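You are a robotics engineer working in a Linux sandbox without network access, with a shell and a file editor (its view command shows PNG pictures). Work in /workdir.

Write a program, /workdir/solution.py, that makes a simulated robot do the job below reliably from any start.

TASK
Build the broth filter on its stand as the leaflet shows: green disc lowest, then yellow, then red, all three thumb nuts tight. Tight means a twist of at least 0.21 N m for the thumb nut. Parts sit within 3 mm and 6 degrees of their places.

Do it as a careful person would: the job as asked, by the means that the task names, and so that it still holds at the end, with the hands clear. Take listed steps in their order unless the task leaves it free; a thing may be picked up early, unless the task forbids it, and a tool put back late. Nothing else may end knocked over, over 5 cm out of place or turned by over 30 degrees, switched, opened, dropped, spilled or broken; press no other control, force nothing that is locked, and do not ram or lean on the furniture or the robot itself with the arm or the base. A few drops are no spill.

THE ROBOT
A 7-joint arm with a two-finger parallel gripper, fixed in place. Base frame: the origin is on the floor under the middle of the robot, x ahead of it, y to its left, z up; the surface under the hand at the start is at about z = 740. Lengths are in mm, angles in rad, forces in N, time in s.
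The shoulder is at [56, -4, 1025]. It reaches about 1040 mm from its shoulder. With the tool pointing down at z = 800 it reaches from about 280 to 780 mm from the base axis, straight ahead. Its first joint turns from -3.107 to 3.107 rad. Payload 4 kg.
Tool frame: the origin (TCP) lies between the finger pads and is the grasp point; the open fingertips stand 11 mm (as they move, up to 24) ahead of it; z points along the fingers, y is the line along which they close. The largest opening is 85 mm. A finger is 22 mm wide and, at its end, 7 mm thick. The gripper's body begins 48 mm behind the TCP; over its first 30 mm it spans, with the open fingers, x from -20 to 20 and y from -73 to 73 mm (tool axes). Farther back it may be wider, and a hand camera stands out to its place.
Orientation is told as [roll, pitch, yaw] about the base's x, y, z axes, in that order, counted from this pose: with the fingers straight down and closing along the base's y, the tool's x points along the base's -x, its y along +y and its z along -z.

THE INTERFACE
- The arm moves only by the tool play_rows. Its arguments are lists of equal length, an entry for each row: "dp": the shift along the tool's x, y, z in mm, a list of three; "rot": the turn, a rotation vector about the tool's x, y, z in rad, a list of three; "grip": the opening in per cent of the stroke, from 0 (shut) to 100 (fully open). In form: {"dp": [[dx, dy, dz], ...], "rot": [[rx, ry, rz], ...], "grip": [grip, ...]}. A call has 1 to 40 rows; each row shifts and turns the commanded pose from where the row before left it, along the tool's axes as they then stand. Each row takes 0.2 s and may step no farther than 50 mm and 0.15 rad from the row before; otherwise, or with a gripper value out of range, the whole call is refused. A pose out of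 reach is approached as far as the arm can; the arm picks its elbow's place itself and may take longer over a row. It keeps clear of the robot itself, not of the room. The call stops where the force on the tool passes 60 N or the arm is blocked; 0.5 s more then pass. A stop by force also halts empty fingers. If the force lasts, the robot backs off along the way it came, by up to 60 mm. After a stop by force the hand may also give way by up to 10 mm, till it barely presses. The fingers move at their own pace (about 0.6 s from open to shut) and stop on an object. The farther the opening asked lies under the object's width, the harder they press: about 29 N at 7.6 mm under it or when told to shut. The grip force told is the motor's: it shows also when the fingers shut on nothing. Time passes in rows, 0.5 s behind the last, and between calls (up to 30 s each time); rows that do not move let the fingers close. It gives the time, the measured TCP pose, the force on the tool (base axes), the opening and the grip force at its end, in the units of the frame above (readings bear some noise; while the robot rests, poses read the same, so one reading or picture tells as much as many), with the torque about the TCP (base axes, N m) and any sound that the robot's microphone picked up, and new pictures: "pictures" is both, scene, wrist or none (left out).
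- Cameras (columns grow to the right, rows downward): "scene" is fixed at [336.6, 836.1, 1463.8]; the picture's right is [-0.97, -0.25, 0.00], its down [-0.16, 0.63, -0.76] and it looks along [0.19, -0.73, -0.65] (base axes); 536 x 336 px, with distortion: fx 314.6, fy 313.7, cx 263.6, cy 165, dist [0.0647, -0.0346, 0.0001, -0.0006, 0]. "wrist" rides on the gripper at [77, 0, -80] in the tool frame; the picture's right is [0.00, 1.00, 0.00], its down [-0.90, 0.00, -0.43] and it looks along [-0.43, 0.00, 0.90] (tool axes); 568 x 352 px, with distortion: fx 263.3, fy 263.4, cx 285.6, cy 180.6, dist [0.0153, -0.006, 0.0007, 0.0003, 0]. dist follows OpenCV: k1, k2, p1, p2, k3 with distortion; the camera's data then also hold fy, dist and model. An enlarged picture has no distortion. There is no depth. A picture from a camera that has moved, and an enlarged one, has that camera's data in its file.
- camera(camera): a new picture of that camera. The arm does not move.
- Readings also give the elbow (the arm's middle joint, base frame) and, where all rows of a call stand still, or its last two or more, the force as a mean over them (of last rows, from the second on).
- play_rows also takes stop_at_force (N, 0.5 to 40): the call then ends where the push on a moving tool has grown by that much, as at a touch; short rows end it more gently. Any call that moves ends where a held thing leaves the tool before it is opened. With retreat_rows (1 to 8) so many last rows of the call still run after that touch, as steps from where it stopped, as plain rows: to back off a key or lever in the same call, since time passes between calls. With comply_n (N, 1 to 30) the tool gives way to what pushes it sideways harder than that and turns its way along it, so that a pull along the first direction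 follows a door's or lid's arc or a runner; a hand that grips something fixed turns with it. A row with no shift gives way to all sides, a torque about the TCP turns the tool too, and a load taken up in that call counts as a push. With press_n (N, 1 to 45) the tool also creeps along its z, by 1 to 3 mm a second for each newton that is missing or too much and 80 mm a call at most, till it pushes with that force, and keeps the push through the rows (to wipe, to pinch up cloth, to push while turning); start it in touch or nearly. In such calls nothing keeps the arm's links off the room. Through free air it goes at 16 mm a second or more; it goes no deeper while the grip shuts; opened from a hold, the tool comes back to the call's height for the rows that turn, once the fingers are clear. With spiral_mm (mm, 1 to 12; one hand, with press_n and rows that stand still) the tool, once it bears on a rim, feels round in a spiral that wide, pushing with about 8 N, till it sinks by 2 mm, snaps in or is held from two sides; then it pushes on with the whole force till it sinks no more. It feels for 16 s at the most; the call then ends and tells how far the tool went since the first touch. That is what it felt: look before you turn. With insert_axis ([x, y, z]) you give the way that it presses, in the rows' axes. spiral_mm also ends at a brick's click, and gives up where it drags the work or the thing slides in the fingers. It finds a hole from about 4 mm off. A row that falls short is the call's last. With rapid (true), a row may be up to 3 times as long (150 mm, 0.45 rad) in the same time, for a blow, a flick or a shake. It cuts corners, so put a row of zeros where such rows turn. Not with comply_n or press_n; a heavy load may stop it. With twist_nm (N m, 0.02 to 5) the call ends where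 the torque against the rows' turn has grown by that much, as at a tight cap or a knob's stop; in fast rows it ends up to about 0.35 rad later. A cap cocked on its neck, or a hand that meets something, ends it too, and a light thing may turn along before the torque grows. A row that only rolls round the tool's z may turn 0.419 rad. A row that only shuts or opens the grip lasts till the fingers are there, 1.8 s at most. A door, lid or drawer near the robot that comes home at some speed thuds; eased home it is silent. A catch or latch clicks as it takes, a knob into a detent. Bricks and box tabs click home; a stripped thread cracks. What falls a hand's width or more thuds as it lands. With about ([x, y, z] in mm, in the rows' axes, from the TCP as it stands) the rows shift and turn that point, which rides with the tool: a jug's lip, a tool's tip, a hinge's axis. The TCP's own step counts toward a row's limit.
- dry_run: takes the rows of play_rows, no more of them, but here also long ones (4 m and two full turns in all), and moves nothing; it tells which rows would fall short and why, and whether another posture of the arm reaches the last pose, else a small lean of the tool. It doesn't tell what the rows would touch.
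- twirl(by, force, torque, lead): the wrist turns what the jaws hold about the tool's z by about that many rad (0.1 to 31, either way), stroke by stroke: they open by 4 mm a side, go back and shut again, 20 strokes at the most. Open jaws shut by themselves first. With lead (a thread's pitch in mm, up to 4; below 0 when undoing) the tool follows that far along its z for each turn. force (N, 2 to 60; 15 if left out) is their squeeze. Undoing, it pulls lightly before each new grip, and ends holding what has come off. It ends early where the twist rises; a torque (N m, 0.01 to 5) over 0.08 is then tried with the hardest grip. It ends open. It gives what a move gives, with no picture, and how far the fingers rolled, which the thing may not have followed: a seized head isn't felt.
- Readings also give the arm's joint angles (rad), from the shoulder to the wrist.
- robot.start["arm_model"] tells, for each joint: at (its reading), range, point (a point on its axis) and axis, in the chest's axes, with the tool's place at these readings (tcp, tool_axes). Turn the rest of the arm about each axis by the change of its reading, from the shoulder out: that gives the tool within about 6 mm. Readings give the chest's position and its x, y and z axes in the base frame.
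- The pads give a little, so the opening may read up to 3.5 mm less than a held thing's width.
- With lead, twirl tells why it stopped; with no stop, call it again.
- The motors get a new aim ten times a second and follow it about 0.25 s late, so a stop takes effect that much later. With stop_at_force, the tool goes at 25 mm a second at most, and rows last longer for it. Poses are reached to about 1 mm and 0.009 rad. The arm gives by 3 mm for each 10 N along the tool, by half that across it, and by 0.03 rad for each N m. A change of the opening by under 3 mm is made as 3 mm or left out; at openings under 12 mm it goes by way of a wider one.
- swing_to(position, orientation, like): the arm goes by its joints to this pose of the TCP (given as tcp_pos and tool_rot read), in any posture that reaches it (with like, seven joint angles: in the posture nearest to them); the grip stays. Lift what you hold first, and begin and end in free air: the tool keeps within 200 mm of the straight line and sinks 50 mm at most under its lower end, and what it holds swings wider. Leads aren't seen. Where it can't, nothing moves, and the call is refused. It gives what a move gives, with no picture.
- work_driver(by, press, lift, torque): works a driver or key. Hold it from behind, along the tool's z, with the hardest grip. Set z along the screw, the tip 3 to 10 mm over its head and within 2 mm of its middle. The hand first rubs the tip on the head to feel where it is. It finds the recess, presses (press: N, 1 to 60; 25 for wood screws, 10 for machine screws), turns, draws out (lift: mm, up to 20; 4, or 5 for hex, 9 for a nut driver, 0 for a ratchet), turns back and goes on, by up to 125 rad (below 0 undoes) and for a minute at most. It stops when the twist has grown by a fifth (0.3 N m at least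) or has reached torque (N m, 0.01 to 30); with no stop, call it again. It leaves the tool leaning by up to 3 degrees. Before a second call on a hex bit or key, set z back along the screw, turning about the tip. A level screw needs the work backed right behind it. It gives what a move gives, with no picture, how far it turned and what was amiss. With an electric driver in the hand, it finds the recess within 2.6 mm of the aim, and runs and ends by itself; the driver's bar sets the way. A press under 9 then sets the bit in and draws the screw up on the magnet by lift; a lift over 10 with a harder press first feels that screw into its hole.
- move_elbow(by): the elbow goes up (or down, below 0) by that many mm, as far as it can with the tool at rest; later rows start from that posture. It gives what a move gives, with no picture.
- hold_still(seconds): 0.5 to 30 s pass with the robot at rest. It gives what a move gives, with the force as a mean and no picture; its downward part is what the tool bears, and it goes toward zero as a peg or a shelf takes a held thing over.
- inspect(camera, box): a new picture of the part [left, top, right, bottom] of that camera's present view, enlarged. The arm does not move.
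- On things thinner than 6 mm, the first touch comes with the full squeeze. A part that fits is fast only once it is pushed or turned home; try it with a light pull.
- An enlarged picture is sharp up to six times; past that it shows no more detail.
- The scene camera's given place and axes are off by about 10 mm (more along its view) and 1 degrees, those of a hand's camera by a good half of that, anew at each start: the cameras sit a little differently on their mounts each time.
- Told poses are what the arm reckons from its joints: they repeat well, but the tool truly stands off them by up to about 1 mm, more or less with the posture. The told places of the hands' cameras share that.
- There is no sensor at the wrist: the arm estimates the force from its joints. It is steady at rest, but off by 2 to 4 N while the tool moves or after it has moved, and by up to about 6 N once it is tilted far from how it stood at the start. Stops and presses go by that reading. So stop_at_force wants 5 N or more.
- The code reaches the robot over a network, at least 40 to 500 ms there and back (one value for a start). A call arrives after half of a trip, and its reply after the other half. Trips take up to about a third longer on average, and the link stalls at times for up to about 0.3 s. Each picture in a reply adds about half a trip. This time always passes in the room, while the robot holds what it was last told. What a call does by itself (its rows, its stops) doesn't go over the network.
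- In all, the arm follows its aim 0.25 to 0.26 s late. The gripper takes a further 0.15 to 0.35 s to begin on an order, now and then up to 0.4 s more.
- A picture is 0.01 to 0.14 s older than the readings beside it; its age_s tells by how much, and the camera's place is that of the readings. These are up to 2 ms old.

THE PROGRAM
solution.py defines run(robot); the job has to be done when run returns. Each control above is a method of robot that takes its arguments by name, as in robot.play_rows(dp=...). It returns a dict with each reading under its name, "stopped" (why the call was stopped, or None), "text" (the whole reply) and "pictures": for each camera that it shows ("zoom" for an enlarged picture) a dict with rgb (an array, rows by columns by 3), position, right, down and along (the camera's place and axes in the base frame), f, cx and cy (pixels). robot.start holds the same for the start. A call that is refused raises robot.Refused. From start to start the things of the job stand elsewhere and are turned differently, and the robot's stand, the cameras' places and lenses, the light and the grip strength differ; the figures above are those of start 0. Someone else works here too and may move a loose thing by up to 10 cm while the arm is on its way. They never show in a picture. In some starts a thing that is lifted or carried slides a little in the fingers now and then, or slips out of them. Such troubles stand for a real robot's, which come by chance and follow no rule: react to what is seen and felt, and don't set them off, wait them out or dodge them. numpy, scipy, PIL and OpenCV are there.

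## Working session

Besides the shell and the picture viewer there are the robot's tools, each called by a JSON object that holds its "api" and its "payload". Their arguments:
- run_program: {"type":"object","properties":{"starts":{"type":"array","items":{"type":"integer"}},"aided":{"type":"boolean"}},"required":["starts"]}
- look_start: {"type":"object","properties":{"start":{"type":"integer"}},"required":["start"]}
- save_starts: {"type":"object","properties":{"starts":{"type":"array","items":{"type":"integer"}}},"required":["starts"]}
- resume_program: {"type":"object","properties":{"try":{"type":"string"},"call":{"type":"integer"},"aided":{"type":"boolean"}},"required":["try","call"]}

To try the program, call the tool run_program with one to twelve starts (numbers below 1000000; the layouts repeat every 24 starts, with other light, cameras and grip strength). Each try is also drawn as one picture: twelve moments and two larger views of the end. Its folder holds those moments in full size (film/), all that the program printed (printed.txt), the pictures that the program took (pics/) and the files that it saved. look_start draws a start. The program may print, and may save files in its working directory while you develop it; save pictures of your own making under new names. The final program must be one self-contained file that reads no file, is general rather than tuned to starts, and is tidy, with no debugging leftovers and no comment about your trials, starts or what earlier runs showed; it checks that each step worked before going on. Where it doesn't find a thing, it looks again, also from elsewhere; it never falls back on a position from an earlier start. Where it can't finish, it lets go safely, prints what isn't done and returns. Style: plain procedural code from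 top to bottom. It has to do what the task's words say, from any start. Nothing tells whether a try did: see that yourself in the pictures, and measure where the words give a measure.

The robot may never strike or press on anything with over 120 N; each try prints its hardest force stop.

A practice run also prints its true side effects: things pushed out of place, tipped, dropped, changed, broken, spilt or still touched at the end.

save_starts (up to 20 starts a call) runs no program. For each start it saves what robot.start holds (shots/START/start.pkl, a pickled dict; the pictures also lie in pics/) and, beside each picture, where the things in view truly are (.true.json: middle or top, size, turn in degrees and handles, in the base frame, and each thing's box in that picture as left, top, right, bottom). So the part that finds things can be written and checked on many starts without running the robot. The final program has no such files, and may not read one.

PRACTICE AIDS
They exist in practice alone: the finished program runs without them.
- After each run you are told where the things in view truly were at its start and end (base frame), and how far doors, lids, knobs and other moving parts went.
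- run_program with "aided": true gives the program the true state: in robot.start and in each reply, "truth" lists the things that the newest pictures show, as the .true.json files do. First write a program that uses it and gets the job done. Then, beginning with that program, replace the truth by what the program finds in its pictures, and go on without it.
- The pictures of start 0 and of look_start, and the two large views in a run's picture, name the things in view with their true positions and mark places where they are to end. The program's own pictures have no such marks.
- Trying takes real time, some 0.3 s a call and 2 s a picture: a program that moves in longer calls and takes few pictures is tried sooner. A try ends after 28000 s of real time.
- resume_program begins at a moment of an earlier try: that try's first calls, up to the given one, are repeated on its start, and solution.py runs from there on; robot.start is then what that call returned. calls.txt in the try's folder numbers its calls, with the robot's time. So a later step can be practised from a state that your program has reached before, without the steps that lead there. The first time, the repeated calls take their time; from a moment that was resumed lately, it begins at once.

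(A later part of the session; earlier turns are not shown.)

```bash
cd /workdir && cat src/f_look.py src/g_grasp.py
```

```text
# ---------------------------------------------------------------- looking round

FAN_STEP = np.radians(20)
BIG = ("red", "green", "yellow", "hopper", "funnel", "block", "stand", "ring", "beaker")


def azimuth_of(point):
    return np.arctan2(point[1] - now.shoulder[1], point[0] - now.shoulder[0])


def widen_area(things):
    """Adds things to the area that is known to be free of walls."""
    now.spread = np.vstack([now.spread] + [apply(t.pose, SHAPES[t.kind].cloud)[::3, :2] for t in things])
    base = circle(220, 0, 12)[:, :2] + now.shoulder[:2]
    now.area = ConvexHull(np.vstack([now.spread, base])).equations


def overview_pose(azimuth):
    out = apply(turn(Z * azimuth), X * 430)
    return shift(now.shoulder * [1, 1, 0] + out + Z * (TABLE + 400)) @ hand_axes(azimuth, 0.54)


def outlooks(target, distances, count, lowest=0.0):
    """Safe tool poses from which the camera sees a point, from ways as different as may be."""
    points, options = obstacles(), []
    for distance in distances:
        for swivel in np.radians([0, 45, -45, 85, -85, 120, -120]):
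            for pitch in (0.44, 0.7, 0.15):
                axes = hand_axes(azimuth_of(target) + swivel, pitch)
                pose = shift(target - apply(axes @ CAMERA, [0, -0.1 * distance, distance])) @ axes
                q = posture(pose)
                if (q is not None and pose[2, 3] > lowest and overhang(pose, now.gap) < 30
                        and clearance(pose, now.gap, points, q, load_points()) > 35):
                    options.append(pose)
    chosen = options[:1]
    while chosen and len(chosen) < min(count, len(options)):
        chosen.append(max(options, key=lambda p: min(np.linalg.norm(turn_between(p, c)) for c in chosen)))
    return sorted(chosen, key=lambda p: posture(p)[6])


def landmarks(view):
    """Rough places of the things in a photo that are the easiest to see."""
    middle, found = point_under(view, view.centre, TABLE), []
    fine, coarse = chart_of([view], middle, 600, 3.0), chart_of([view], middle, 600, 6.0)
    for kind in ("red", "green", "yellow", "hopper", "funnel", "ring", "block"):
        chart, least = coarse if kind == "block" else fine, 1.18 if kind in ("ring", "block") else 0.5
        for score, pose in candidates(chart, kind, 0, least)[:6]:
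            pose = home_in([view], kind, pose, np.eye(4), [3, 3, 0, 0, 0, 0.03])[0]
            if 250 < np.linalg.norm(pose[:2, 3]) < 980 and certainty(view, kind, pose) > 0.33:
                found.append(loose(kind, pose, worth=score))
    return found


def sweep():
    """Photos from above, over as wide a fan as the things that they show, and wider while some are missing."""
    views, seen, visited, wanted = [], [], [], [round(azimuth_of(now.pose[:3, 3]) / FAN_STEP)]
    while wanted:
        visited.append(min(wanted, key=lambda k: abs(k * FAN_STEP - azimuth_of(now.pose[:3, 3]))))
        for _ in visits([overview_pose(visited[-1] * FAN_STEP)]):
            views.append(photo())
            seen += landmarks(views[-1])
        marks = []
        for kind in sorted({mark.kind for mark in seen}):
            marks += [mark for mark in best_of(seen, 45) if mark.kind == kind][:NEEDED.get(kind, 1)]
        steps = [azimuth_of(mark.pose[:3, 3]) / FAN_STEP for mark in marks] or [1]
        right = min(steps) - 0.4 - all(mark.kind != "block" for mark in marks)
        wanted = [k for k in range(-5, 6) if right < k < max(steps) + 0.4 + (len(marks) < 8) and k not in visited]
    return views, marks


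def align_camera(views, marks):
    """Corrects the camera's place on the hand so that all views agree on where some things are."""
    sightings, tops = [], [Z * (SHAPES[mark.kind].height - 9) for mark in marks]
    for (i, mark), view in product(enumerate(marks), views):
        if in_sight(view, apply(mark.pose, SHAPES[mark.kind].cloud)).mean() > 0.9:
            pose, quality = fit_standing([view], mark.kind, mark.pose, 14 if mark.kind == "rods" else 28)
            if quality > 0.35:
                sightings.append((i, view, project(view, apply(pose, tops[i]))))

    def errors(unknowns):
        now.mount = shift(unknowns[:3]) @ turn(unknowns[3:6] / 500)
        places = [apply(m.pose, top) + [*moved, 0] for m, top, moved in zip(marks, tops, unknowns[6:].reshape(-1, 2))]
        return np.concatenate([(project(view, places[i]) - pixel) * now.lens.focal / view.focal
                               for i, view, pixel in sightings] + [unknowns[:6] / [12, 12, 24, 12, 12, 12], unknowns / 99])

    errors(least_squares(errors, np.zeros(6 + 2 * len(marks)), loss="soft_l1", f_scale=0.4).x)
    now.doubt = 1.5


def take_stock(views, kinds, middle, reach, floor=0.0):
    """Adds the things of some kinds that are still missing and that the views show round a place."""
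    for kind in kinds:
        if missing(kind):
            chart = chart_of(views, middle, reach, 5.0 if kind in ("stand", "block") else 2.0)
            now.things += spot(chart, kind, now.things, missing(kind), floor)


def set_stand(pose):
    """Notes where the stand is, with all that sits on it."""
    now.stand.pose = pose
    for thing in now.things:
        if thing.seat is not None:
            thing.pose = pose @ thing.seat


def stand_views():
    return [look_at("stand", now.stand.pose, 8) for _ in visits(outlooks(apply(now.stand.pose, Z * 215), (270, 240, 320), 4))]


def study_stand(views):
    """Measures the stand in views from several sides, and with it the camera's place once more."""
    if not views:
        raise Trouble("the stand cannot be looked at")
    pose, _ = fit_standing(views, "stand", now.stand.pose, 20)
    for _ in range(3):
        pose, quality = fit(views, "stand", pose, [2, 2, 0, 0.001, 0.001, 0.02], None, [1, 1, 1] + [0.003] * 3)
    if quality < 0.25:
        raise Trouble("the stand could not be measured")
    set_stand(pose)


def look_at(kind, pose, margin):
    return close_up(apply(pose, SHAPES[kind].cloud), margin)


def missing(kind):
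    return NEEDED.get(kind, 1) - len(things_of(kind))


def proposals(view, kind):
    """Where a photo may show a missing part, likeliest first."""
    small = size_of(kind) < 30
    places = [point for score, point in strangers(view, kind) if score > (0.08 if small else 0.015)][:14 if small else 6]
    if kind in BIG:
        chart = chart_of([view], point_under(view, view.centre, TABLE), 400, 2.0)
        places = [middle_of(kind, thing.pose) for thing in spot(chart, kind, now.things, 2)] + places
    return places


def sleeves_in(view):
    """The sleeves that a photo may show besides the known ones, standing or lying."""
    chart = chart_of([view], point_under(view, view.centre, TABLE), 400, 2.0)
    standing = [thing for floor in (BLOCK_TOP, 0.0) for thing in spot(chart, "sleeve", now.things, 2, floor)]
    finds = best_of(standing, 14) + [loose("sleeve", pose) for pose in lying_sleeves(view)[:3]]
    return [thing for thing in finds if not is_known("sleeve", thing.pose, now.things + now.mirages)]


def parts_in(view, kinds, places):
    """The missing parts of some kinds that a photo shows, lying anyhow, each checked in an enlarged picture."""
    table, finds = np.median(np.log(view.rgb[::4, ::4].reshape(-1, 3) + 6.0), axis=0), []
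    for point in list(places) + proposals(view, kinds[0]):
        wanted = [kind for kind in kinds if missing(kind) > sum(thing.kind == kind for thing in finds)]
        if wanted and not any(np.linalg.norm(middle_of(t.kind, t.pose) - point) < 1.5 * size_of(t.kind) for t in finds):
            reach = 6 + 0.6 * size_of(wanted[0])
            zoom = close_up(point[None], reach + size_of(wanted[0]) + 6)
            matches = [(kind, *match(zoom, kind, point, reach)) for kind in wanted]
            matches = [m for m in matches if m[2] > 0.43 and has_its_colour(view, m[0], m[1], table)
                       and not is_known(m[0], m[1], now.things + now.mirages + finds)]
            if matches:
                finds.append(loose(*max(matches, key=lambda m: m[2])[:2]))
    return finds


def confirm(thing):
    """Looks at a find from a second side. Tells whether it shows there as well."""
    if thing.kind == "sleeve" and tilt_of(thing.pose) > 1:
        return any(is_known("sleeve", pose, [thing], 22) and abs(pose[:3, 2] @ thing.pose[:3, 2]) > 0.95
                   for pose in lying_sleeves(photo()))
    kind, view = thing.kind, look_at(thing.kind, thing.pose, 14)
    tilting = 0 if abs(thing.pose[2, 2]) > 0.9999 else 0.06
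    pose = best_shift(view, kind, thing.pose, 8)
    pose = home_in([view], kind, pose, np.eye(4), [1, 1, 0, tilting, tilting, 0.02 + tilting])[0]
    thing.pose = between(thing.pose, pose, [0.5])[0]
    return certainty(view, kind, pose) > (0.33 if kind == "sleeve" else 0.43)


def search(kinds, places):
    """Adds the missing things of some kinds that are seen from here and then again from another side."""
    finds = sleeves_in(photo()) if kinds == ("sleeve",) else parts_in(photo(), kinds, places)
    if not finds:
        return
    middle = np.mean([thing.pose[:3, 3] for thing in finds], axis=0)
    others = sorted(outlooks(middle, (400, 460, 340), 4, TABLE + 200), key=lambda other: 20 * np.linalg.norm(
        turn_between(now.pose, other)) - min(apart(other @ CAMERA, now.pose @ CAMERA), 220))
    for _ in visits(others[:2]):
        for thing in finds:
            if missing(thing.kind) and not is_known(thing.kind, thing.pose, now.things) and confirm(thing):
                now.things.append(thing)
                widen_area([thing])
        if all(not missing(t.kind) or is_known(t.kind, t.pose, now.things) for t in finds):
            return


def study(thing):
    """Measures a thing that lies anyhow in close views from several sides. Tells whether it is there."""
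    kind, middle = thing.kind, middle_of(thing.kind, thing.pose)
    views = [close_up(middle[None], size_of(kind) + 20) for _ in visits(outlooks(middle, (230, 280, 340), 3))]
    if not views:
        return True
    guesses = [thing.pose] + [match(view, kind, middle, 12)[0] for view in views]
    for spreads in ([4, 4, 4, 0.1, 0.1, 0.1], [1.5, 1.5, 1.5, 0.05, 0.05, 0.05]):
        fits = sorted((home_in(views, kind, guess, np.eye(4), spreads) for guess in guesses), key=lambda one: -one[1])
        guesses = [pose for pose, _ in fits[:2]]
    pose = fit(views, kind, guesses[0], [1, 1, 1, 0.03, 0.03, 0.03])[0]
    thing.pose = flipped(kind, pose) if kind in SYMMETRIC and pose[2, 2] < 0 else pose
    return fits[0][1] > 0.34


def is_known(kind, pose, things, within=14):
    middle = middle_of(kind, pose)
    return any(np.linalg.norm(middle - middle_of(t.kind, t.pose)) < within for t in things if t.kind in NEEDED)


def hunt(kinds, far):
    """Looks for missing parts round where one was last seen, and if far is set over all the table."""
    kind = kinds[0]
    near = now.last_seen.get(kind, (things_of("block") + [now.stand])[0].pose[:3, 3])
    grid = np.stack(np.meshgrid(np.arange(-700, 900, 200.0), np.arange(-800, 900, 200.0), [TABLE]), -1).reshape(-1, 3)
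    grid = grid[cKDTree(now.spread).query(grid[:, :2])[0] < 120]
    targets = [near] + sorted(grid, key=lambda point: np.linalg.norm(point - near)) * far
    tops = [middle_of(t.kind, t.pose)[2] + SHAPES[t.kind].height / 2 for t in now.things
            if t.seat is not None and apart(t.pose, now.stand.pose) < 20]
    places = [now.stand.pose[:3, 3] * [1, 1, 0] + Z * (max(tops) - 3)] if tops and kind in BIG else []
    before = len(now.things)
    for number, target in enumerate(targets):
        on_stand = places if number == 0 and apart(shift(near), now.stand.pose) < 130 else []
        for _ in visits(outlooks(target, (400, 460, 340), 1 if number else 3, TABLE + 200)):
            search(kinds, on_stand)
            if not any(missing(kind) for kind in kinds):
                break
        if len(now.things) > before:
            return True
    return False


def find_stand():
    """Measures the stand anew, and looks for it round its place if it has been moved."""
    try:
        return study_stand(stand_views())
    except Trouble:
        views = [photo() for _ in visits(outlooks(now.stand.pose[:3, 3], (520, 480), 3, TABLE + 340))]
    for view in views:
        view.covers = []
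    for found in spot(chart_of(views, now.stand.pose[:3, 3], 300, 5.0), "stand", [], 1):
        set_stand(found.pose)
    study_stand(stand_views())


def survey():
    """Finds the things on the table and calibrates the hand's camera on them."""
    move(shift(Z * max(0, TABLE + 400 - now.pose[2, 3])) @ now.pose)
    now.things, now.mount, now.doubt = [], np.eye(4), 10.0
    swing(overview_pose(round(azimuth_of(now.pose[:3, 3]) / FAN_STEP) * FAN_STEP))
    views, marks = sweep()
    if len(marks) < 4:
        raise Trouble("the parts were not found")
    widen_area(marks)
    middle = np.mean([mark.pose[:3, 3] for mark in marks], axis=0)
    views += [photo() for _ in visits(outlooks(middle, (480, 440), 3, TABLE + 320))]
    align_camera(views, [mark for mark in marks if mark.kind in SYMMETRIC])
    take_stock(views, BIG, middle, 660)
    widen_area(now.things)
    if not things_of("stand"):
        raise Trouble("the stand was not found")
    now.stand = things_of("stand")[0]
    near = stand_views()
    align_camera(views + near, [t for t in now.things if t.kind in SYMMETRIC] + [loose("rods", now.stand.pose)])
    study_stand(near)
    for block in things_of("block"):
        near = [photo() for _ in visits(outlooks(block.pose[:3, 3], (400, 460), 3, TABLE + 200))]
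        take_stock(near or views, ["sleeve"], block.pose[:3, 3], 130, BLOCK_TOP)
    for kinds in [(kind,) for kind in BIG + ("sleeve",) if kind in GRIPS] + [("washer", "nut")]:
        while any(missing(kind) for kind in kinds) and hunt(kinds, True):
            pass


# ---------------------------------------------------------------- choosing grasps

def grip(width, opening, tip, waist, offset=0.0, roll=0.0, pitch=0.0):
    """How a part is taken: the heights on it of the fingertips and of the pinch, and for a wall its radius."""
    return Record(width=width, opening=opening, tip=tip, waist=waist, offset=offset, roll=roll, pitch=pitch)


GRIPS = {"sleeve": grip(18, 40, 50, 60, pitch=-0.7), "beaker": grip(64, 82, 60, 60), "funnel": grip(72, 85, 13, 19),
         "green": grip(72, 85, 12, 15), "yellow": grip(72, 85, 12, 15), "red": grip(72, 85, 12, 15),
         "ring": grip(6.5, 22, 11.6, 13, offset=38.2), "hopper": grip(5, 22, 37, 46, offset=35.1, roll=0.245),
         "washer": grip(22, 33, 0.5, 4), "nut": grip(28, 40, 6.5, 10.5)}
SWIVEL = 0.83
ON_RODS = {"sleeve": 0.0, "washer": 0.0, "nut": 0.0, "funnel": 0.0, "hopper": 11.0}


def grasp_of(kind, side, lean):
    """The tool's pose in a part's frame, with the camera toward the part's x and the pads centred on the part."""
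    hold = GRIPS[kind]
    pitch = hold.pitch + lean
    slope, bite = abs(np.tan(pitch)) + 1e-6, min(15, 0.6 * (SHAPES[kind].height - hold.tip))
    from_corner = (min(bite / slope, 22 / np.cos(pitch) - bite * slope) - bite * slope) / 2
    tip = [np.sign(pitch) * (11 * np.cos(pitch) - from_corner), side * hold.offset, hold.tip + 11 * abs(np.sin(pitch))]
    return shift(tip) @ turn(-X * side * hold.roll) @ hand_axes(0, pitch) @ shift(-Z * tip_reach(hold.width))


def hand_cost(poses, gap, points):
    """How ill the hand fits at some poses: out of reach, near things, or out toward a wall."""
    cost = 0.0
    for pose in poses:
        q = posture(pose, 265)
        if q is None or apply(pose, hand_corners(gap))[:, 2].min() < TABLE:
            return np.inf
        room = clearance(pose, gap, points, q)
        if room < 1.5:
            return np.inf
        cost = max(cost, max(0, 18 - room) ** 2 / 25 + max(0, overhang(pose, gap) - 25) ** 2 / 70
                   + 0.15 * q[6] ** 2 + 0.5 * q[4] ** 2 + 20 * max(0, 0.45 - q[3]))
    return cost


def entry_height(kind, seat):
    """How far over its seat a part begins to bear on the rods or on what lies under it."""
    return ROD_TOP - ON_RODS[kind] - seat[2, 3] if kind in ON_RODS else 6.0 if kind == "beaker" else 7.5


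def wrench_heading(seat):
    """The hand's heading at a nut's rod that keeps both fingers as far from the hopper as can be."""
    heading = heading_of(now.stand.pose) + np.arctan2(seat[1, 3], seat[0, 3])
    return heading if np.cos(heading - azimuth_of((now.stand.pose @ seat)[:3, 3])) > 0 else heading + np.pi


def best_seating(kind, seat, in_hand, points):
    """The cost of seating a part that is held so, and the seat turned as suits the hand best."""
    spins = np.radians(np.arange(0, 360, 120 if kind in EARED else 10))
    entry, options = entry_height(kind, seat), []
    heights = (0, entry / 2, entry + 25)
    if kind == "nut":
        spins = [wrench_heading(seat) + SWIVEL - heading_of(now.stand.pose @ seat @ inverse(in_hand))]
        heights = (entry, entry + 25)
    for spin in spins:
        pose = now.stand.pose @ seat @ turn(Z * spin) @ inverse(in_hand)
        way = [shift(Z * up) @ pose for up in heights]
        options.append((hand_cost(way, GRIPS[kind].opening, points), seat @ turn(Z * spin)))
    return min(options, key=lambda option: option[0])


def choose_grasp(thing, seat):
    """The best tool pose in an upright thing's frame, and whether it serves to seat the thing as well."""
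    kind, points, picks = thing.kind, obstacles([thing]), []
    for lean in (0, 0.14, -0.14, 0.28, -0.28, 0.45, -0.45, 0.62, -0.62):
        for side in (1, -1) if GRIPS[kind].offset else (1,):
            for spin in range(0, 360, 10):
                grasp = turn(Z * np.radians(spin)) @ grasp_of(kind, side, lean)
                way = [thing.pose @ grasp, shift(Z * 45) @ thing.pose @ grasp]
                cost = hand_cost(way, GRIPS[kind].opening, points) + 14 * abs(lean)
                cost += sum(8 for tried in thing.tried if is_near(grasp, tried, 40))
                if cost < np.inf:
                    picks.append((cost, grasp, (lean, side, spin % 120 if kind in EARED else 0)))
    if not picks:
        raise Trouble(f"the {kind} cannot be reached")
    picks.sort(key=lambda pick: pick[0])
    best, seatings = (picks[0][0] + 14, picks[0][1], False), {}
    for cost, grasp, hold in picks:
        if cost < best[0] and abs(hold[0]) <= (0 if kind == "nut" else 0.3):
            if hold not in seatings:
                seatings[hold] = best_seating(kind, seat, inverse(grasp), points)[0]
            if cost + seatings[hold] < best[0]:
                best = (cost + seatings[hold], grasp, True)
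    return best[1:]


def righting_grasp(thing):
    """The best tool pose, in the frame of a thing that does not stand upright, for setting it upright."""
    kind, hold, points, picks = thing.kind, GRIPS[thing.kind], obstacles([thing]), []
    own = apply(thing.pose, SHAPES[kind].cloud)
    for pose in [thing.pose] + [flipped(kind, thing.pose)] * int(kind in SYMMETRIC and tilt_of(thing.pose) > 1.2):
        axis, over = pose[:3, 2], tilt_of(pose) > 2.8
        waist = apply(pose, Z * (SHAPES[kind].height - hold.waist if over and hold.waist > 30 else hold.waist))
        for heading in np.arctan2(axis[1], axis[0]) + np.arange(0, 2 * np.pi, np.pi / 8 if over else np.pi):
            for pitch, side in product(np.arange(-1.05, 1.1, 0.15), (1, -1) if hold.offset else (0,)):
                axes = hand_axes(heading, pitch)
                lean = np.arccos(np.clip(-axes[:3, 2] @ axis, -1, 1))
                for depth, aside in product((8, 5, 2.5, 1, -0.5), (0, 4, -4, 7, -7)):
                    tool = shift(waist) @ axes @ shift([aside, side * hold.offset, depth - tip_reach(hold.width)])
                    cost = (6 * pitch ** 2 + 6 * min(lean, 1) ** 2 + 25 * max(0, lean - 0.8) + 50 / (depth + 2) ** 2
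                            + aside ** 2 / 16 + sum(8 for tried in thing.tried if is_near(pose @ tried, tool, 20)))
                    picks.append((cost, tool, pose))
    best = (np.inf, None, None)
    for cost, tool, pose in sorted(picks, key=lambda pick: pick[0]):
        way = [tool @ shift(-Z * back) for back in (0, 12, 30)]
        if cost < best[0] and min(clearance(step, hold.opening, own) for step in way) > 1:
            best = min(best, (cost + hand_cost(way, hold.opening, points), tool, pose), key=lambda pick: pick[0])
    if best[1] is None:
        raise Trouble(f"the {kind} cannot be reached as it lies")
    thing.pose = best[2]
    return inverse(thing.pose) @ best[1]


def putting_down(place):
    """The tool's pose that puts the held thing on a place of the table, as nearly upright as the hand allows."""
    kind, points, options = now.held.kind, obstacles(), []
    for spin in np.radians(np.arange(0, 360, 15)):
        upright = turn(Z * spin) @ inverse(now.in_hand)
        lean = np.pi - tilt_of(upright)
        for allowed in {min(lean, most) for most in (0.6, 0.8, 0.95, 1.1)}:
            pose = turn(unit(np.cross(upright[:3, 2], -Z)) * (lean - allowed)) @ upright
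            part = pose @ now.in_hand
            pose = rested(kind, shift(place[:3, 3] - middle_of(kind, part)) @ part, TABLE) @ inverse(now.in_hand)
            corners = np.vstack([hand_corners(GRIPS[kind].width), hand_corners(GRIPS[kind].opening)])
            drop = max(0, TABLE + 0.5 - apply(pose, corners)[:, 2].min())
            pose = shift(Z * drop) @ pose
            cost = hand_cost([pose, shift(Z * 45) @ pose], GRIPS[kind].opening, points)
            options.append((cost + 60 * (lean - allowed) + drop, pose))
    cost, pose = min(options, key=lambda option: option[0])
    if cost == np.inf:
        raise Trouble(f"the {kind} cannot be put down")
    return pose


def free_place(thing):
    """A pose on the table, among the places where the parts lay, that is clear and easy to reach."""
    points, table = obstacles([thing]), ConvexHull(now.spread).equations
    grid = np.stack(np.meshgrid(np.arange(-600, 800, 15.0), np.arange(-800, 800, 15.0)), -1).reshape(-1, 2)
    grid = grid[(grid @ table[:, :2].T + table[:, 2]).max(1) < -SHAPES[thing.kind].radius - 20]
    room = cKDTree(points[:, :2]).query(grid)[0] - SHAPES[thing.kind].radius
    tall = cKDTree(apply(now.stand.pose, RODS)[:, :2]).query(grid)[0]
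    span = np.linalg.norm(grid - now.shoulder[:2], axis=1)
    cost = (3 * np.maximum(0, 70 - room) + np.maximum(0, 170 - tall) + np.maximum(0, np.abs(span - 510) - 70)
            + 0.05 * np.linalg.norm(grid - thing.pose[:2, 3], axis=1))
    return shift([*grid[cost.argmin()], TABLE])
```

```bash
cd /workdir && cat src/h_skills.py src/i_nuts.py
```

```text
# ---------------------------------------------------------------- picking and placing


def sight(thing, reach):
    """Measures a loose thing anew. Tells whether it is still about where it was."""
    kind, view = thing.kind, look_at(thing.kind, thing.pose, reach + 3)
    pose = fit_standing([view], kind, thing.pose, reach)[0]
    there = edge_score(view, kind, pose) > 0.33
    if there:
        thing.pose = pose
    return there


def check_hold():
    """Raises Trouble where the fingers no longer hold the thing."""
    thing, width = now.held, GRIPS[now.held.kind].width
    if not max(1.0, width - 5.5) < now.gap < width + 5:
        now.held, thing.pose = None, now.pose @ now.in_hand
        forget(thing)
        raise Trouble(f"the {thing.kind} is not in the fingers")


def pinch_frame(kind, pose):
    """Where the fingers pinch a held part: y is the line along which they close, z lies nearest to the part's axis."""
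    across = now.pose[:3, 1]
    up = unit(pose[:3, 2] - (pose[:3, 2] @ across) * across)
    frame = shift(apply(pose, Z * GRIPS[kind].waist))
    frame[:3, :3] = np.array([np.cross(across, up), across, up]).T
    return frame


def fit_held(view, kind, pose, turning, handicap):
    """Draws a held part's pose onto a picture's edges as it can slide, or also turn, in the fingers, with a score."""
    if kind in EARED and turning:
        trials = np.array([pose @ turn(Z * spin) for spin in np.arange(-0.2, 0.2, 0.008)])
        pose = trials[edge_scores(view, kind, pose, trials, 0.6).argmax()]
    freedom = np.r_[2, 0.7, 1, turning * np.array([0.01, 0.06, 0.06 * (kind in EARED)])]
    for _ in range(2):
        pose = fit([view], kind, pose, freedom, pinch_frame(kind, pose))[0]
    score = edge_score(view, kind, pose) + certainty(view, kind, pose) / 2
    return Record(pose=pose, score=score - handicap)


def turned_far(view, kind, pose):
    """Poses that a held part may have after it has turned in the fingers by much."""
    frame, guesses = pinch_frame(kind, pose), []
    ticks = np.linspace(-1, 1, 15) * min(22, size_of(kind))
    shifts = np.array([shift(a * frame[:3, 0] + (b - ticks[-1] / 2) * Z) for a in ticks for b in ticks])
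    for angle in np.linspace(-1, 1, 15) * min(1.5, 36 / size_of(kind)):
        turned_pose = frame @ turn(Y * angle) @ inverse(frame) @ pose
        scores = edge_scores(view, kind, turned_pose, shifts @ turned_pose, 0.09 * ticks[-1])
        guesses.append((scores.max(), shifts[scores.argmax()] @ turned_pose))
    spreads = [0.1 * ticks[-1], 1.5 if GRIPS[kind].offset else 0.3, 0.1 * ticks[-1], 0.06 * bool(GRIPS[kind].offset), 0.08, 0]
    return [home_in([view], kind, guess, frame, spreads)[0] for _, guess in sorted(guesses, key=lambda one: -one[0])[:5]]


def measure_hold(view=None):
    """Measures how the held thing lies in the fingers, and tells whether that can be seen.

    A slide or a turn in them is believed only where it fits clearly better.
    """
    check_hold()
    kind, pose = now.held.kind, now.pose @ now.in_hand
    view = view or look_at(kind, pose, 12)
    pose = fit([view], kind, pose, [0.1, 1, 0.1, 0, 0, 0], now.pose)[0]
    frame = pinch_frame(kind, pose)
    slid = best_shift(view, kind, pose, 9, (frame[:3, 0] * (0.4 if kind == "sleeve" else 1), frame[:3, 2]))
    fits = [fit_held(view, kind, pose, False, 0), fit_held(view, kind, slid, False, 0.03)]
    if kind != "sleeve":
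        guesses = (pose, slid, home_in([view], kind, pose, frame, [3, 0.3, 3, 0, 0.15, 0])[0])
        fits += [fit_held(view, kind, guess, True, 0.03 if kind in EARED else 0.07) for guess in guesses]
    best = max(fits, key=lambda one: one.score)
    for _ in range(2):
        if best.score < (0.5 if kind == "sleeve" else 0.6):
            view = look_at(kind, best.pose, min(35, 1.5 * size_of(kind)))
            reach = min(20, size_of(kind) / 2)
            slid = best_shift(view, kind, shift(-Z * reach) @ pose, reach, (frame[:3, 0] * 0.2, Z))
            fits += [fit_held(view, kind, slid, False, 0.06)]
            fits += [fit_held(view, kind, guess, True, 0.12) for guess in turned_far(view, kind, best.pose)]
            best = max(fits, key=lambda one: one.score)
    if best.score > 0.4:
        now.in_hand = inverse(now.pose) @ best.pose
    return best.score > 0.4


def pick(thing, seat):
    """Takes a thing. Tells whether it is held in a way that serves to seat it."""
    kind, hold = thing.kind, GRIPS[thing.kind]
    if tilt_of(thing.pose) > 0.01 and not study(thing):
        now.things = [other for other in now.things if other is not thing]
        now.mirages.append(thing)
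        raise Trouble(f"what looked like the {kind} is none")
    if tilt_of(thing.pose) < 0.25:
        grasp, serves = choose_grasp(thing, seat)
        back = Z * (SHAPES[kind].height - hold.tip + 8)
    else:
        grasp, serves = righting_grasp(thing), False
        back = -(thing.pose @ grasp)[:3, 2] * (30 if size_of(kind) < 30 or hold.offset else 50)
    thing.tried.append(grasp)
    now.opening = hold.opening
    near = shift(back) @ thing.pose @ grasp
    over = raised(near, near[2, 3] + 32)
    travel(near if over is None else over)
    for reach in (min(20, 3 + 0.5 * size_of(kind)), 3):
        if not sight(thing, reach):
            forget(thing)
            raise Trouble(f"the {kind} is not where it was")
        if reach > 3:
            move(shift(back) @ thing.pose @ grasp)
    if feel_to(thing.pose @ grasp, 9) and not is_near(now.pose, thing.pose @ grasp, 2):
        move(shift(back) @ now.aim)
        raise Trouble(f"the fingers met something beside the {kind}")
    set_gap(0)
    now.held = thing
    now.in_hand = inverse(now.pose) @ thing.pose
    now.in_hand[1, 3] = inverse(grasp)[1, 3]
    check_hold()
    if kind == "sleeve" and abs(thing.pose[2, 3] - TABLE - BLOCK_TOP) < 4:
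        now.things.append(loose("peg", thing.pose))
    rise(35, 15.0)
    return measure_hold() and serves and tilt_of(now.pose @ now.in_hand) < 0.3


def let_go():
    """Opens the fingers where the held thing now rests, and draws the hand up."""
    thing, hold, now.held = now.held, GRIPS[now.held.kind], None
    thing.pose, thing.tried = now.pose @ now.in_hand, []
    set_gap(min(hold.opening, hold.width + 13))
    rise(SHAPES[thing.kind].height - hold.tip + 25, 25.0)


def set_down():
    """Puts the held thing on a free place of the table, upright if the hold allows."""
    thing = now.held
    place = free_place(thing)
    travel(shift(Z * 40) @ putting_down(place))
    seen = measure_hold()
    move(shift(Z * 30) @ putting_down(place))
    feel_to(shift(-Z * 0.5) @ putting_down(place), 7, 5.0)
    let_go()
    if not seen or tilt_of(thing.pose) > (0.17 if thing.kind == "sleeve" else 0.5):
        forget(thing)
    thing.pose = shift([*middle_of(thing.kind, thing.pose)[:2], TABLE]) @ turn(Z * heading_of(thing.pose))


def stack():
    """The parts that sit on the stand's axis, from the top down."""
    return sorted((t for t in now.things if t.seat is not None and apart(t.seat, np.eye(4)) < 5),
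                  key=lambda t: -t.seat[2, 3])


def sight_seat(kind):
    """Measures anew the held thing and what it is to go onto, and corrects the stand's place by that."""
    if kind in ON_RODS:
        marks, shown = [("rods", np.eye(4))], np.vstack([np.array(RODS) + Z * h for h in (ROD_TOP, ROD_TOP - 25)])
    elif kind == "beaker":
        marks, shown = [("stand", np.eye(4))], circle(60, PLATE_TOP, 12)
    else:
        marks = [(t.kind, t.seat) for t in stack()[:1] + things_of("funnel")]
        shown = apply(marks[0][1], circle(52, SHAPES[marks[0][0]].height, 12))
    held = apply(now.pose @ now.in_hand, SHAPES[kind].cloud)
    view = close_up(np.vstack([apply(now.stand.pose, shown), held]), 9)
    if not measure_hold(view) or tilt_of(now.pose @ now.in_hand) > 0.25:
        back_off()
        set_down()
        raise Trouble(f"the {kind} had shifted in the fingers")
    view.covers = covers()
    for reach, (mark, local) in product((5, 14), marks):
        pose = best_shift(view, mark, now.stand.pose @ local, reach)
        pose = fit([view], mark, pose, [2, 2, 0, 0, 0, 0.01 if kind in EARED else 0])[0]
        if edge_score(view, mark, pose) > (0.33 if mark == "rods" else 0.4):
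            return set_stand(pose @ inverse(local))
    if not now.stand_checked:
        raise Trouble("the stand is not as it was")


def seat_held(seat):
    """Brings the held thing over its seat and lowers it till it rests there. Returns the seat as it is turned."""
    kind, entry = now.held.kind, entry_height(now.held.kind, seat)
    cost, seat = best_seating(kind, seat, now.in_hand, obstacles())
    if cost == np.inf:
        raise Trouble(f"the {kind} cannot be seated as it is held")

    def over(height):
        return now.stand.pose @ shift(Z * height) @ seat @ inverse(now.in_hand)

    def height():
        return (now.pose @ now.in_hand)[2, 3] - (now.stand.pose @ seat)[2, 3]

    travel(over(entry + 25))
    for _ in range(3):
        sight_seat(kind)
        if is_near(now.aim, over(entry + 25), 3):
            break
        move(over(entry + 25))
    move(over(entry + 12))
    move(over(entry + 4))
    feel_to(over(entry - (7.5 if kind == "nut" else 9)), 12 if kind == "nut" else 8, 3.0)
    if height() > entry - 2.8:
        play([now.aim] * 2, press_n=8, spiral_mm=5, insert_axis=(-now.pose[2, :3]).tolist())
        now.aim = now.pose
        if height() < entry - 2.8:
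            found = ((now.stand.pose @ seat)[:3, 3] - (now.pose @ now.in_hand)[:3, 3]) * [1, 1, 0]
            now.in_hand = inverse(now.pose) @ shift(found) @ now.pose @ now.in_hand
    if height() < entry - 2.8 and kind != "nut" and height() > 0.5:
        feel_to(over(-3), 13, 5.0)
    if height() > (entry - 2.8 if kind == "nut" else 3):
        raise Trouble(f"the {kind} did not go down to its seat")
    return seat


def sits(kind, seat):
    """Whether a look shows a part on its seat. Those of the stack must show clearly, as the one below is like them."""
    place = now.stand.pose @ seat
    view = look_at(kind, place, 8)
    pose = fit([view], kind, best_shift(view, kind, place, 2), [2, 2, 1, 0.03, 0.03, 0])[0]
    least = 0.27 if size_of(kind) < 20 or kind == "sleeve" else 0.38 if kind in EARED else 0.54
    return (edge_score(view, kind, pose) > least and tilt_of(pose) < 0.04 + 1 / size_of(kind)
            and np.linalg.norm(middle_of(kind, pose) - middle_of(kind, place)) < 3)


def is_in_place(kind, seat):
    """Whether a part is seen on its seat from one of three sides."""
    poses = outlooks(middle_of(kind, now.stand.pose @ seat), (260, 300, 220), 3)
    return any(sits(kind, seat) for _ in visits(poses))


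def back_off():
    """Goes straight up till the hand and its load are over the things near them."""
    points = obstacles()
    near = points[np.linalg.norm(points[:, :2] - now.pose[:2, 3], axis=1) < 110, 2]
    hand = hand_corners(now.gap) if now.held is None else np.vstack([hand_corners(now.gap), load_points()])
    if now.held is None and now.opening == 0:
        set_gap(now.gap + 8)
    rise(max(20, near.max(initial=TABLE + 40) + 20 - apply(now.pose, hand)[:, 2].min()))


# ---------------------------------------------------------------- the thumb nuts

LEAD = 1.35 / (2 * np.pi)
NUT_SEAT = PLATE_TOP + 231.0
NUT_OPEN = 35.0
TWIST = 0.3


def wrench_pose(nut, swivel, rise=0.0):
    """The tool's pose at a nut on its rod, at a height that serves all along the thread."""
    place = apply(now.stand.pose, [*nut.seat[:2, 3], NUT_SEAT + 1.0 + rise]) + nut.offset
    return shift(place) @ turn(Z * (wrench_heading(nut.seat) + swivel)) @ grasp_of("nut", 1, 0)


def roll_rows(nut, start, end):
    return [wrench_pose(nut, swivel) for swivel in np.linspace(start, end, int(abs(end - start) / 0.23) + 2)[1:]]


def sight_nut(nut, reach):
    """Measures a nut on its rod from both ends of a stroke. Returns how far it is over its washer."""
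    hopper, views = things_of("hopper")[0], []
    shown = np.vstack([apply(t.pose, SHAPES[t.kind].cloud) for t in (nut, hopper)])
    rise = max(0.0, now.aim[2, 3] - wrench_pose(nut, 0)[2, 3])
    if now.opening != NUT_OPEN:
        set_gap(NUT_OPEN)
    for swivel in (-SWIVEL, SWIVEL):
        if not is_near(now.aim, wrench_pose(nut, swivel, rise), 6):
            move(wrench_pose(nut, swivel, rise))
        views.append(close_up(shown, 5))
    pose = best_shift(views[1], "hopper", hopper.pose, 5)
    for _ in range(2):
        pose, quality = fit(views, "hopper", pose, [2, 2, 1, 0.002, 0.002, 0.02])
    if quality < 0.2:
        raise Trouble("the stand is not where it was")
    stand = pose @ inverse(hopper.seat)
    set_stand(shift([*stand[:2, 3], TABLE]) @ turn(Z * heading_of(stand)))
    seen = best_shift(views[1], "nut", stand @ nut.seat, reach, (Z, now.pose[:3, 1] * 1.5 / reach))
    for _ in range(2):
        seen, quality = fit(views, "nut", seen, [1.5, 1.5, 1.5, 0, 0, 0])
    if quality < 0.22:
        nut.tried.append(now.pose)
        if len(nut.tried) > 1:
            forget(nut)
        raise Trouble("the nut is not on its rod")
    nut.seat[2, 3] = (inverse(stand) @ seen)[2, 3]
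    nut.pose = now.stand.pose @ nut.seat
    nut.offset = (seen[:3, 3] - nut.pose[:3, 3]) * [1, 1, 0]
    return nut.seat[2, 3] - NUT_SEAT


def check_nut(stopped=None):
    if stopped or not 24 < now.gap < 31:
        raise Trouble("the fingers lost the nut on its rod")


def turn_on(nut, strokes):
    """Turns a nut on by some strokes, which are short so that the fingers clear the hopper. Ends holding it."""
    forth, back = roll_rows(nut, SWIVEL, -SWIVEL), roll_rows(nut, -SWIVEL, SWIVEL)
    move(back[-1])
    for done in range(0, strokes, 2):
        count, skip = min(2, strokes - done), 0 if done else 1 + len(back)
        poses = ([forth[-1]] + back + [back[-1]] + forth) * count
        gaps = ([NUT_OPEN] * (1 + len(back)) + [0.0] * (1 + len(forth))) * count
        check_nut(play(poses[skip:], gaps[skip:]))


def run_down(nut):
    """Turns a nut down its thread till it meets its washer, but no farther: one nut alone would tilt the hopper."""
    for _ in range(6):
        strokes = min(16, round((sight_nut(nut, 3) - 0.2) / (2 * SWIVEL * LEAD)))
        if strokes > 0:
            turn_on(nut, strokes)
            nut.seat[2, 3] -= strokes * 2 * SWIVEL * LEAD
            nut.pose = now.stand.pose @ nut.seat
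        if strokes < 5:
            return
    raise Trouble("a nut does not go down its thread")


def start_nut(seat):
    """Gives the held nut its first turn on the rod, and leaves it there."""
    nut, rod = now.held, now.stand.pose @ seat
    play([rod @ shift(-Z * LEAD * angle) @ turn(-Z * angle) @ inverse(rod) @ now.aim
          for angle in np.linspace(0, 2 * SWIVEL, 15)[1:]])
    nut.seat, nut.offset, nut.tried = shift([*seat[:2, 3], ROD_TOP - 6]), np.zeros(3), []
    now.held, nut.pose = None, now.stand.pose @ nut.seat


def leave_nut():
    set_gap(NUT_OPEN)
    rise(26)


def holds_twist(nut):
    """Takes a nut anew and tries to turn it on. Tells whether it withstood the twist."""
    back = roll_rows(nut, -SWIVEL, SWIVEL)
    check_nut(play([now.aim] + back + [back[-1]], [NUT_OPEN] * (1 + len(back)) + [0.0]))
    stopped = play(roll_rows(nut, SWIVEL, -SWIVEL), twist_nm=TWIST)
    check_nut()
    return bool(stopped)


def tighten():
    """Draws the nuts down in turn, till all three withstand the twist one after the other."""
    nuts, in_a_row = [nut for nut in things_of("nut") if nut.seat is not None], 0
    for visit in range(24):
        nut = nuts[visit % 3]
        now.opening = NUT_OPEN
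        travel(wrench_pose(nut, -SWIVEL, 22))
        run_down(nut)
        turn_on(nut, 2 if visit < 3 else 1)
        in_a_row = in_a_row + 1 if holds_twist(nut) else 0
        leave_nut()
        if in_a_row == 3:
            return
    raise Trouble("the nuts did not get tight")
```

```bash
cd /workdir && cat src/z_run.py dev/e12.py dev/hook.py
```

```text
# ---------------------------------------------------------------- the job

def begin(robot):
    vars(now).clear()
    now.robot, now.things, now.last_seen, now.held, now.in_hand = robot, [], {}, None, None
    now.mount, now.doubt, now.slopes, now.opening = np.eye(4), 10.0, [], STROKE
    now.mirages, now.stand_checked = [], False
    now.spread, now.area = np.zeros((0, 2)), np.array([[1.0, 0, -2000]])
    note(robot.start)
    learn_arm(robot.start)
    now.lens = view_of(robot.start["pictures"]["wrist"])


def steps():
    """The parts in the order of the leaflet, each with its seat in the stand's frame."""
    order = [("sleeve", rod + Z * PLATE_TOP) for rod in RODS] + [("beaker", Z * RECESS_FLOOR)]
    level = PLATE_TOP + 85
    for kind in ("funnel", "green", "yellow", "red"):
        order += [(kind, Z * level), ("ring", Z * (level + 18.3))]
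        level += 29
    order.append(("hopper", Z * level))
    order += [("washer", rod + Z * (level + 21.3)) for rod in RODS] + [("nut", rod + Z * NUT_SEAT) for rod in RODS]
    return [(kind, shift(place)) for kind, place in order]


def steps_left():
    def is_done(kind, seat):
        return any(t.seat is not None and apart(t.seat, seat) < 5 and abs(t.seat[2, 3] - seat[2, 3]) < 20
                   for t in things_of(kind))

    return [(kind, seat) for kind, seat in steps() if not is_done(kind, seat)]


def take(kind, seat):
    """Gets a part of a kind into the fingers, so that it can be seated."""
    for _ in range(5):
        if not any(thing.seat is None for thing in things_of(kind)) and not hunt((kind,), True):
            now.mirages = []
            raise Trouble(f"no {kind} was found")
        thing = min((t for t in things_of(kind) if t.seat is None),
                    key=lambda t: apart(t.pose, shift(now.shoulder)) + 300 * len(t.tried))
        if pick(thing, seat):
            return
        set_down()
    raise Trouble(f"the {kind} could not be taken in a way that serves")


def put(seat):
    """Seats the held thing and checks that it is there."""
    thing, seat = now.held, seat_held(seat)
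    if thing.kind == "nut":
        start_nut(seat)
        run_down(thing)
        return leave_nut()
    let_go()
    thing.seat, thing.pose = seat, now.stand.pose @ seat
    if not sits(thing.kind, seat) and not is_in_place(thing.kind, seat):
        forget(thing)
        raise Trouble(f"the {thing.kind} is not seen on its seat")


def look_round(place):
    """Checks the loose things round a place, and looks for those that have gone."""
    near = [t for t in now.things if t.kind in GRIPS and t.seat is None and t is not now.held
            and apart(t.pose, place) < 150]
    for _ in visits(outlooks(place[:3, 3] * [1, 1, 0] + Z * TABLE, (400, 460, 340), 3, TABLE + 200) if near else ()):
        near = [thing for thing in near if not sight(thing, 6)]
        if not near:
            break
    for thing in near:
        forget(thing)
    for kind in {thing.kind for thing in near}:
        hunt((kind,), False)


def recover(kind, seat, mishaps):
    """Gets clear after a mishap at a step, and takes in how things are now."""
    place = now.pose
    back_off()
    if now.held is not None and (mishaps % 2 == 0 or now.held.kind != kind):
        set_down()
    if apart(place, now.stand.pose) < 200:
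        find_stand()
        now.stand_checked = True
        if missing(kind) and kind != "nut" and is_in_place(kind, seat):
            now.things.append(loose(kind, now.stand.pose @ seat))
            now.things[-1].seat = seat
        elif not missing(kind) and apart(seat, np.eye(4)) < 5 and len(stack()) > 1:
            top = stack()[0]
            if not is_in_place(top.kind, top.seat):
                forget(top)
    look_round(place)


def build():
    """Does the steps of the leaflet that are left, with new attempts after mishaps, and tightens the nuts."""
    mishaps, failed = Counter(), False
    while True:
        left = steps_left()
        kind, seat = (left or steps()[-1:])[0]
        try:
            if failed:
                failed = False
                recover(kind, seat, mishaps[len(left)])
            elif not left:
                return tighten()
            else:
                if now.held is not None and now.held.kind != kind:
                    set_down()
                if now.held is None:
                    take(kind, seat)
                put(seat)
                now.stand_checked = False
        except Trouble as trouble:
            print(f"{kind}: {trouble}; trying again.")
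            failed = True
            mishaps[len(steps_left())] += 1
            if max(mishaps.values()) > 9:
                raise


def prepare():
    """Surveys the table, and after a mishap gets clear and does so again."""
    for attempts_left in (2, 1, 0):
        try:
            return survey()
        except Trouble as trouble:
            if not attempts_left:
                raise
            print(f"{trouble}; looking again.")
            back_off()


def withdraw():
    """Puts down what is held and takes the hand clear of everything."""
    try:
        back_off()
        if now.held is not None:
            set_down()
        travel(overview_pose(azimuth_of(now.pose[:3, 3])))
    except (Trouble, now.robot.Refused) as trouble:
        print(f"The hand could not be parked: {trouble}.")


def run(robot):
    begin(robot)
    try:
        prepare()
        build()
        print("The filter is built and all three nuts are tight.")
    except (Trouble, robot.Refused) as trouble:
        print(f"Stopped: {trouble}. Not done: {''.join(kind + ', ' for kind, _ in steps_left())}tightening the nuts.")
    withdraw()
# full run with checkpoints and, with DROPS, deliberate drops.  RESUME: run name prefix; the checkpoint is matched by pose
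RESUME=None
LAST=99
DROPS=1
import glob,os
_print=print
def print(*a):
    _print(f'#{now.robot.n}',*a);DETAIL.append('!! '+' '.join(map(str,a)))
_match=match
def match(view,kind,point,reach):
    p,s=_match(view,kind,point,reach);MATCH.append((now.robot.n,kind,point,p,s));return p,s
MATCH=[]
_confirm=confirm
def confirm(thing):
    ok=_confirm(thing);FITS.append((now.robot.n,'conf',thing.kind,thing.pose,ok));DETAIL.append(f'   conf {thing.kind} {middle_of(thing.kind,thing.pose).round().tolist()} tilt {np.degrees(tilt_of(thing.pose)):.0f} {ok}');return ok
_study=study
def study(thing):
    ok=_study(thing);m=middle_of(thing.kind,thing.pose);DETAIL.append(f'   study {thing.kind} {m.round(1).tolist()} tilt {np.degrees(tilt_of(thing.pose)):.0f} {ok} true {tr(NAME.get(thing.kind,thing.kind),m)}');return ok
class Enough(Exception): pass
_take=take
def take(kind,seat):
    i=19-len(steps_left())
    if i>LAST: raise Enough()
    checkpoint(i);return _take(kind,seat)
_tighten=tighten
def tighten():
    checkpoint(19);return _tighten()
_seat_held=seat_held
DROPPED=set()
def seat_held(seat):
    i=19-len(steps_left())
    if DROPS and i not in DROPPED and i in PLAN:
        DROPPED.add(i);kind=now.held.kind
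        c,s=best_seating(kind,seat,now.in_hand,obstacles())
        rows=paced(way_to(now.stand.pose@shift(Z*(entry_height(kind,s)+25))@s@inverse(now.in_hand)),42.0)
        ok=[k for k,p in enumerate(rows) if p[2,3]<1010 and apart(p,now.stand.pose)>150] or [0]
        k=ok[int(RNG.random()*len(ok))]
        print(f'DROP {kind} at {rows[k][:3,3].round().tolist()}')
        rows=rows[:k+4];play(rows,[0.0]*min(k,len(rows))+[min(85,GRIPS[kind].width+12)]*(len(rows)-min(k,len(rows))))
        thing=now.held;now.held=None;thing.pose=now.pose@now.in_hand;forget(thing);raise Trouble('dropped')
    return _seat_held(seat)
def experiment(robot):
    global RNG,PLAN
    RNG=np.random.default_rng(int(abs(robot.start['tcp_pos'][0])*10));PLAN=set(RNG.choice(19,DROPS,replace=False).tolist())
    try:
        if RESUME:
            for path in sorted(glob.glob(f'/workdir/runs/{RESUME}*/ckpt.pkl')):
                for n,b in pickle.load(open(path,'rb')).items():
                    if np.linalg.norm(pickle.loads(b)[1]['pose'][:3,3]-robot.start['tcp_pos'])<0.3: found=(os.path.basename(os.path.dirname(path)),n)
            begin(robot);restore(robot,*found)
        else: begin(robot);prepare()
        build();print('DONE')
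    except Enough: print('ENOUGH')
    except Trouble as e: print('STOPPED',e)
    finally: pickle.dump(MATCH,open('match.pkl','wb'))
    withdraw()

# ================= DEV HOOKS
import pickle, time, traceback
LOG=[]
class Spy:
    def __init__(s,r): s.r=r; s.start=r.start; s.Refused=r.Refused; s.n=0; s.truth={}; s.t=0; s.last=None; s.rec('start',{},r.start)
    def rec(s,name,kw,rep):
        pics={}
        for c,p in (rep.get('pictures') or {}).items():
            p=dict(p);p['jpg']=cv2.imencode('.jpg',np.asarray(p.pop('rgb')),[1,97,cv2.IMWRITE_JPEG_SAMPLING_FACTOR,cv2.IMWRITE_JPEG_SAMPLING_FACTOR_444])[1];pics[c]=p
        LOG.append((s.n,name,kw,{k:v for k,v in rep.items() if k!='pictures'},pics))
        s.t=rep.get('time_s',s.t)
        t=rep.get('truth')
        if t is not None: s.last=t['things'] if isinstance(t,dict) else t
    def __getattr__(s,name):
        def f(**kw):
            try: rep=getattr(s.r,name)(**kw)
            except s.Refused as e:
                DETAIL.append('   REFUSED '+name+str(e)[:300]);raise
            s.n+=1;s.rec(name,kw,rep)
            if name not in('inspect','camera') and (VERBOSE or rep.get('stopped')):
                ex={k:v for k,v in kw.items() if k not in('dp','rot','grip','position','orientation','like')}
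                extra=[l for l in rep['text'].split('\n') if l.split(':')[0] not in('time_s','tcp_pos','tool_rot','contact_force','wrist_torque','finger_gap','grasp_force','joint angles','elbow','chest position','chest axes','joints allow a turn about the tool\'s z of')]
                DETAIL.append(f"   #{s.n} t{rep.get('time_s')} {name} n{len(kw.get('dp',[]))} {ex or ''} p{rep.get('tcp_pos')} F{rep.get('contact_force')} g{rep.get('finger_gap')} q3={rep['joint angles'][2]} "+' | '.join(extra))
            return rep
        return f
VERBOSE=True
def truth(name,near=None):
    L=[t for t in now.robot.last or [] if name in t['name']]
    if near is not None: L=sorted(L,key=lambda t:np.linalg.norm(np.array(t['centre'])-near))[:1]
    return [(t['centre'],t['yaw'],t['tilt']) for t in L]
def overlay(view,kind,pose,name):
    im=cv2.resize(view.rgb[...,::-1],None,fx=2,fy=2,interpolation=cv2.INTER_CUBIC)
    im=(255*(im/255.)**0.7).astype('u1')
    P,_=edges_of(kind,pose,view)
    if len(P):
        for u in project(view,apply(pose,P)): cv2.circle(im,tuple(np.round(u*2+.5).astype(int).tolist()),1,(0,0,255) if kind!='red' else (0,255,0),-1)
    cv2.imwrite(name,im,[1,88])
FITS=[];DETAIL=[]
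_fit=fit
def fit(views,kind,pose,freedom,frame=None,mount_freedom=None):
    out,q=_fit(views,kind,pose,freedom,frame,mount_freedom)
    n=now.robot.n
    FITS.append((n,kind,pose,out,q,now.mount.copy()))
    if FITPRINT: DETAIL.append(f"   fit#{n} {kind} q{q:.2f} e{edge_scores(views[0],kind,out,out[None],0.35)[0]:.2f} at {out[:3,3].round(1).tolist()} moved {(out[:3,3]-pose[:3,3]).round(1).tolist()} turn {np.degrees(turn_between(pose,out)).round(1).tolist()}")
    return out,q
FITPRINT=True
_run=globals().get('run')
def run(robot):
    t0=time.process_time()
    try: (globals().get('experiment') or _run)(Spy(robot))
    except Exception as e: print(repr(e),[f'{f.name}:{f.lineno}' for f in traceback.extract_tb(e.__traceback__)])
    print('cpu',round(time.process_time()-t0),'calls',len(LOG))
    open('detail.txt','w').write('\n'.join(DETAIL))
    pickle.dump((LOG,FITS),open('log.pkl','wb'))
CKPT={}
def checkpoint(label):
    CKPT[now.robot.n]=pickle.dumps((label,{k:v for k,v in vars(now).items() if k not in('robot','slopes')}))
    DETAIL.append(f'== {label} call {now.robot.n} t {now.robot.t}');open('detail.txt','w').write('\n'.join(DETAIL))
    pickle.dump(CKPT,open('ckpt.pkl','wb'))
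def restore(robot,run,n):
    import glob
    label,d=pickle.loads(pickle.load(open(f'/workdir/runs/{run}/ckpt.pkl','rb'))[n])
    vars(now).update(d);now.slopes=[];now.robot=robot;robot.n=n;note(robot.start);now.opening=vars(now).get('opening',vars(now).get('grip',100)*.85);return label
def tr(name,near):
    L=[t for t in now.robot.last or [] if name in t['name']]
    L=sorted(L,key=lambda t:np.linalg.norm(np.array(t['centre'])-near))[:1]
    return [(t['centre'],t['foot_top_z'],t['tilt']) for t in L]
NAME=dict(green='fine',yellow='medium',red='coarse')
```

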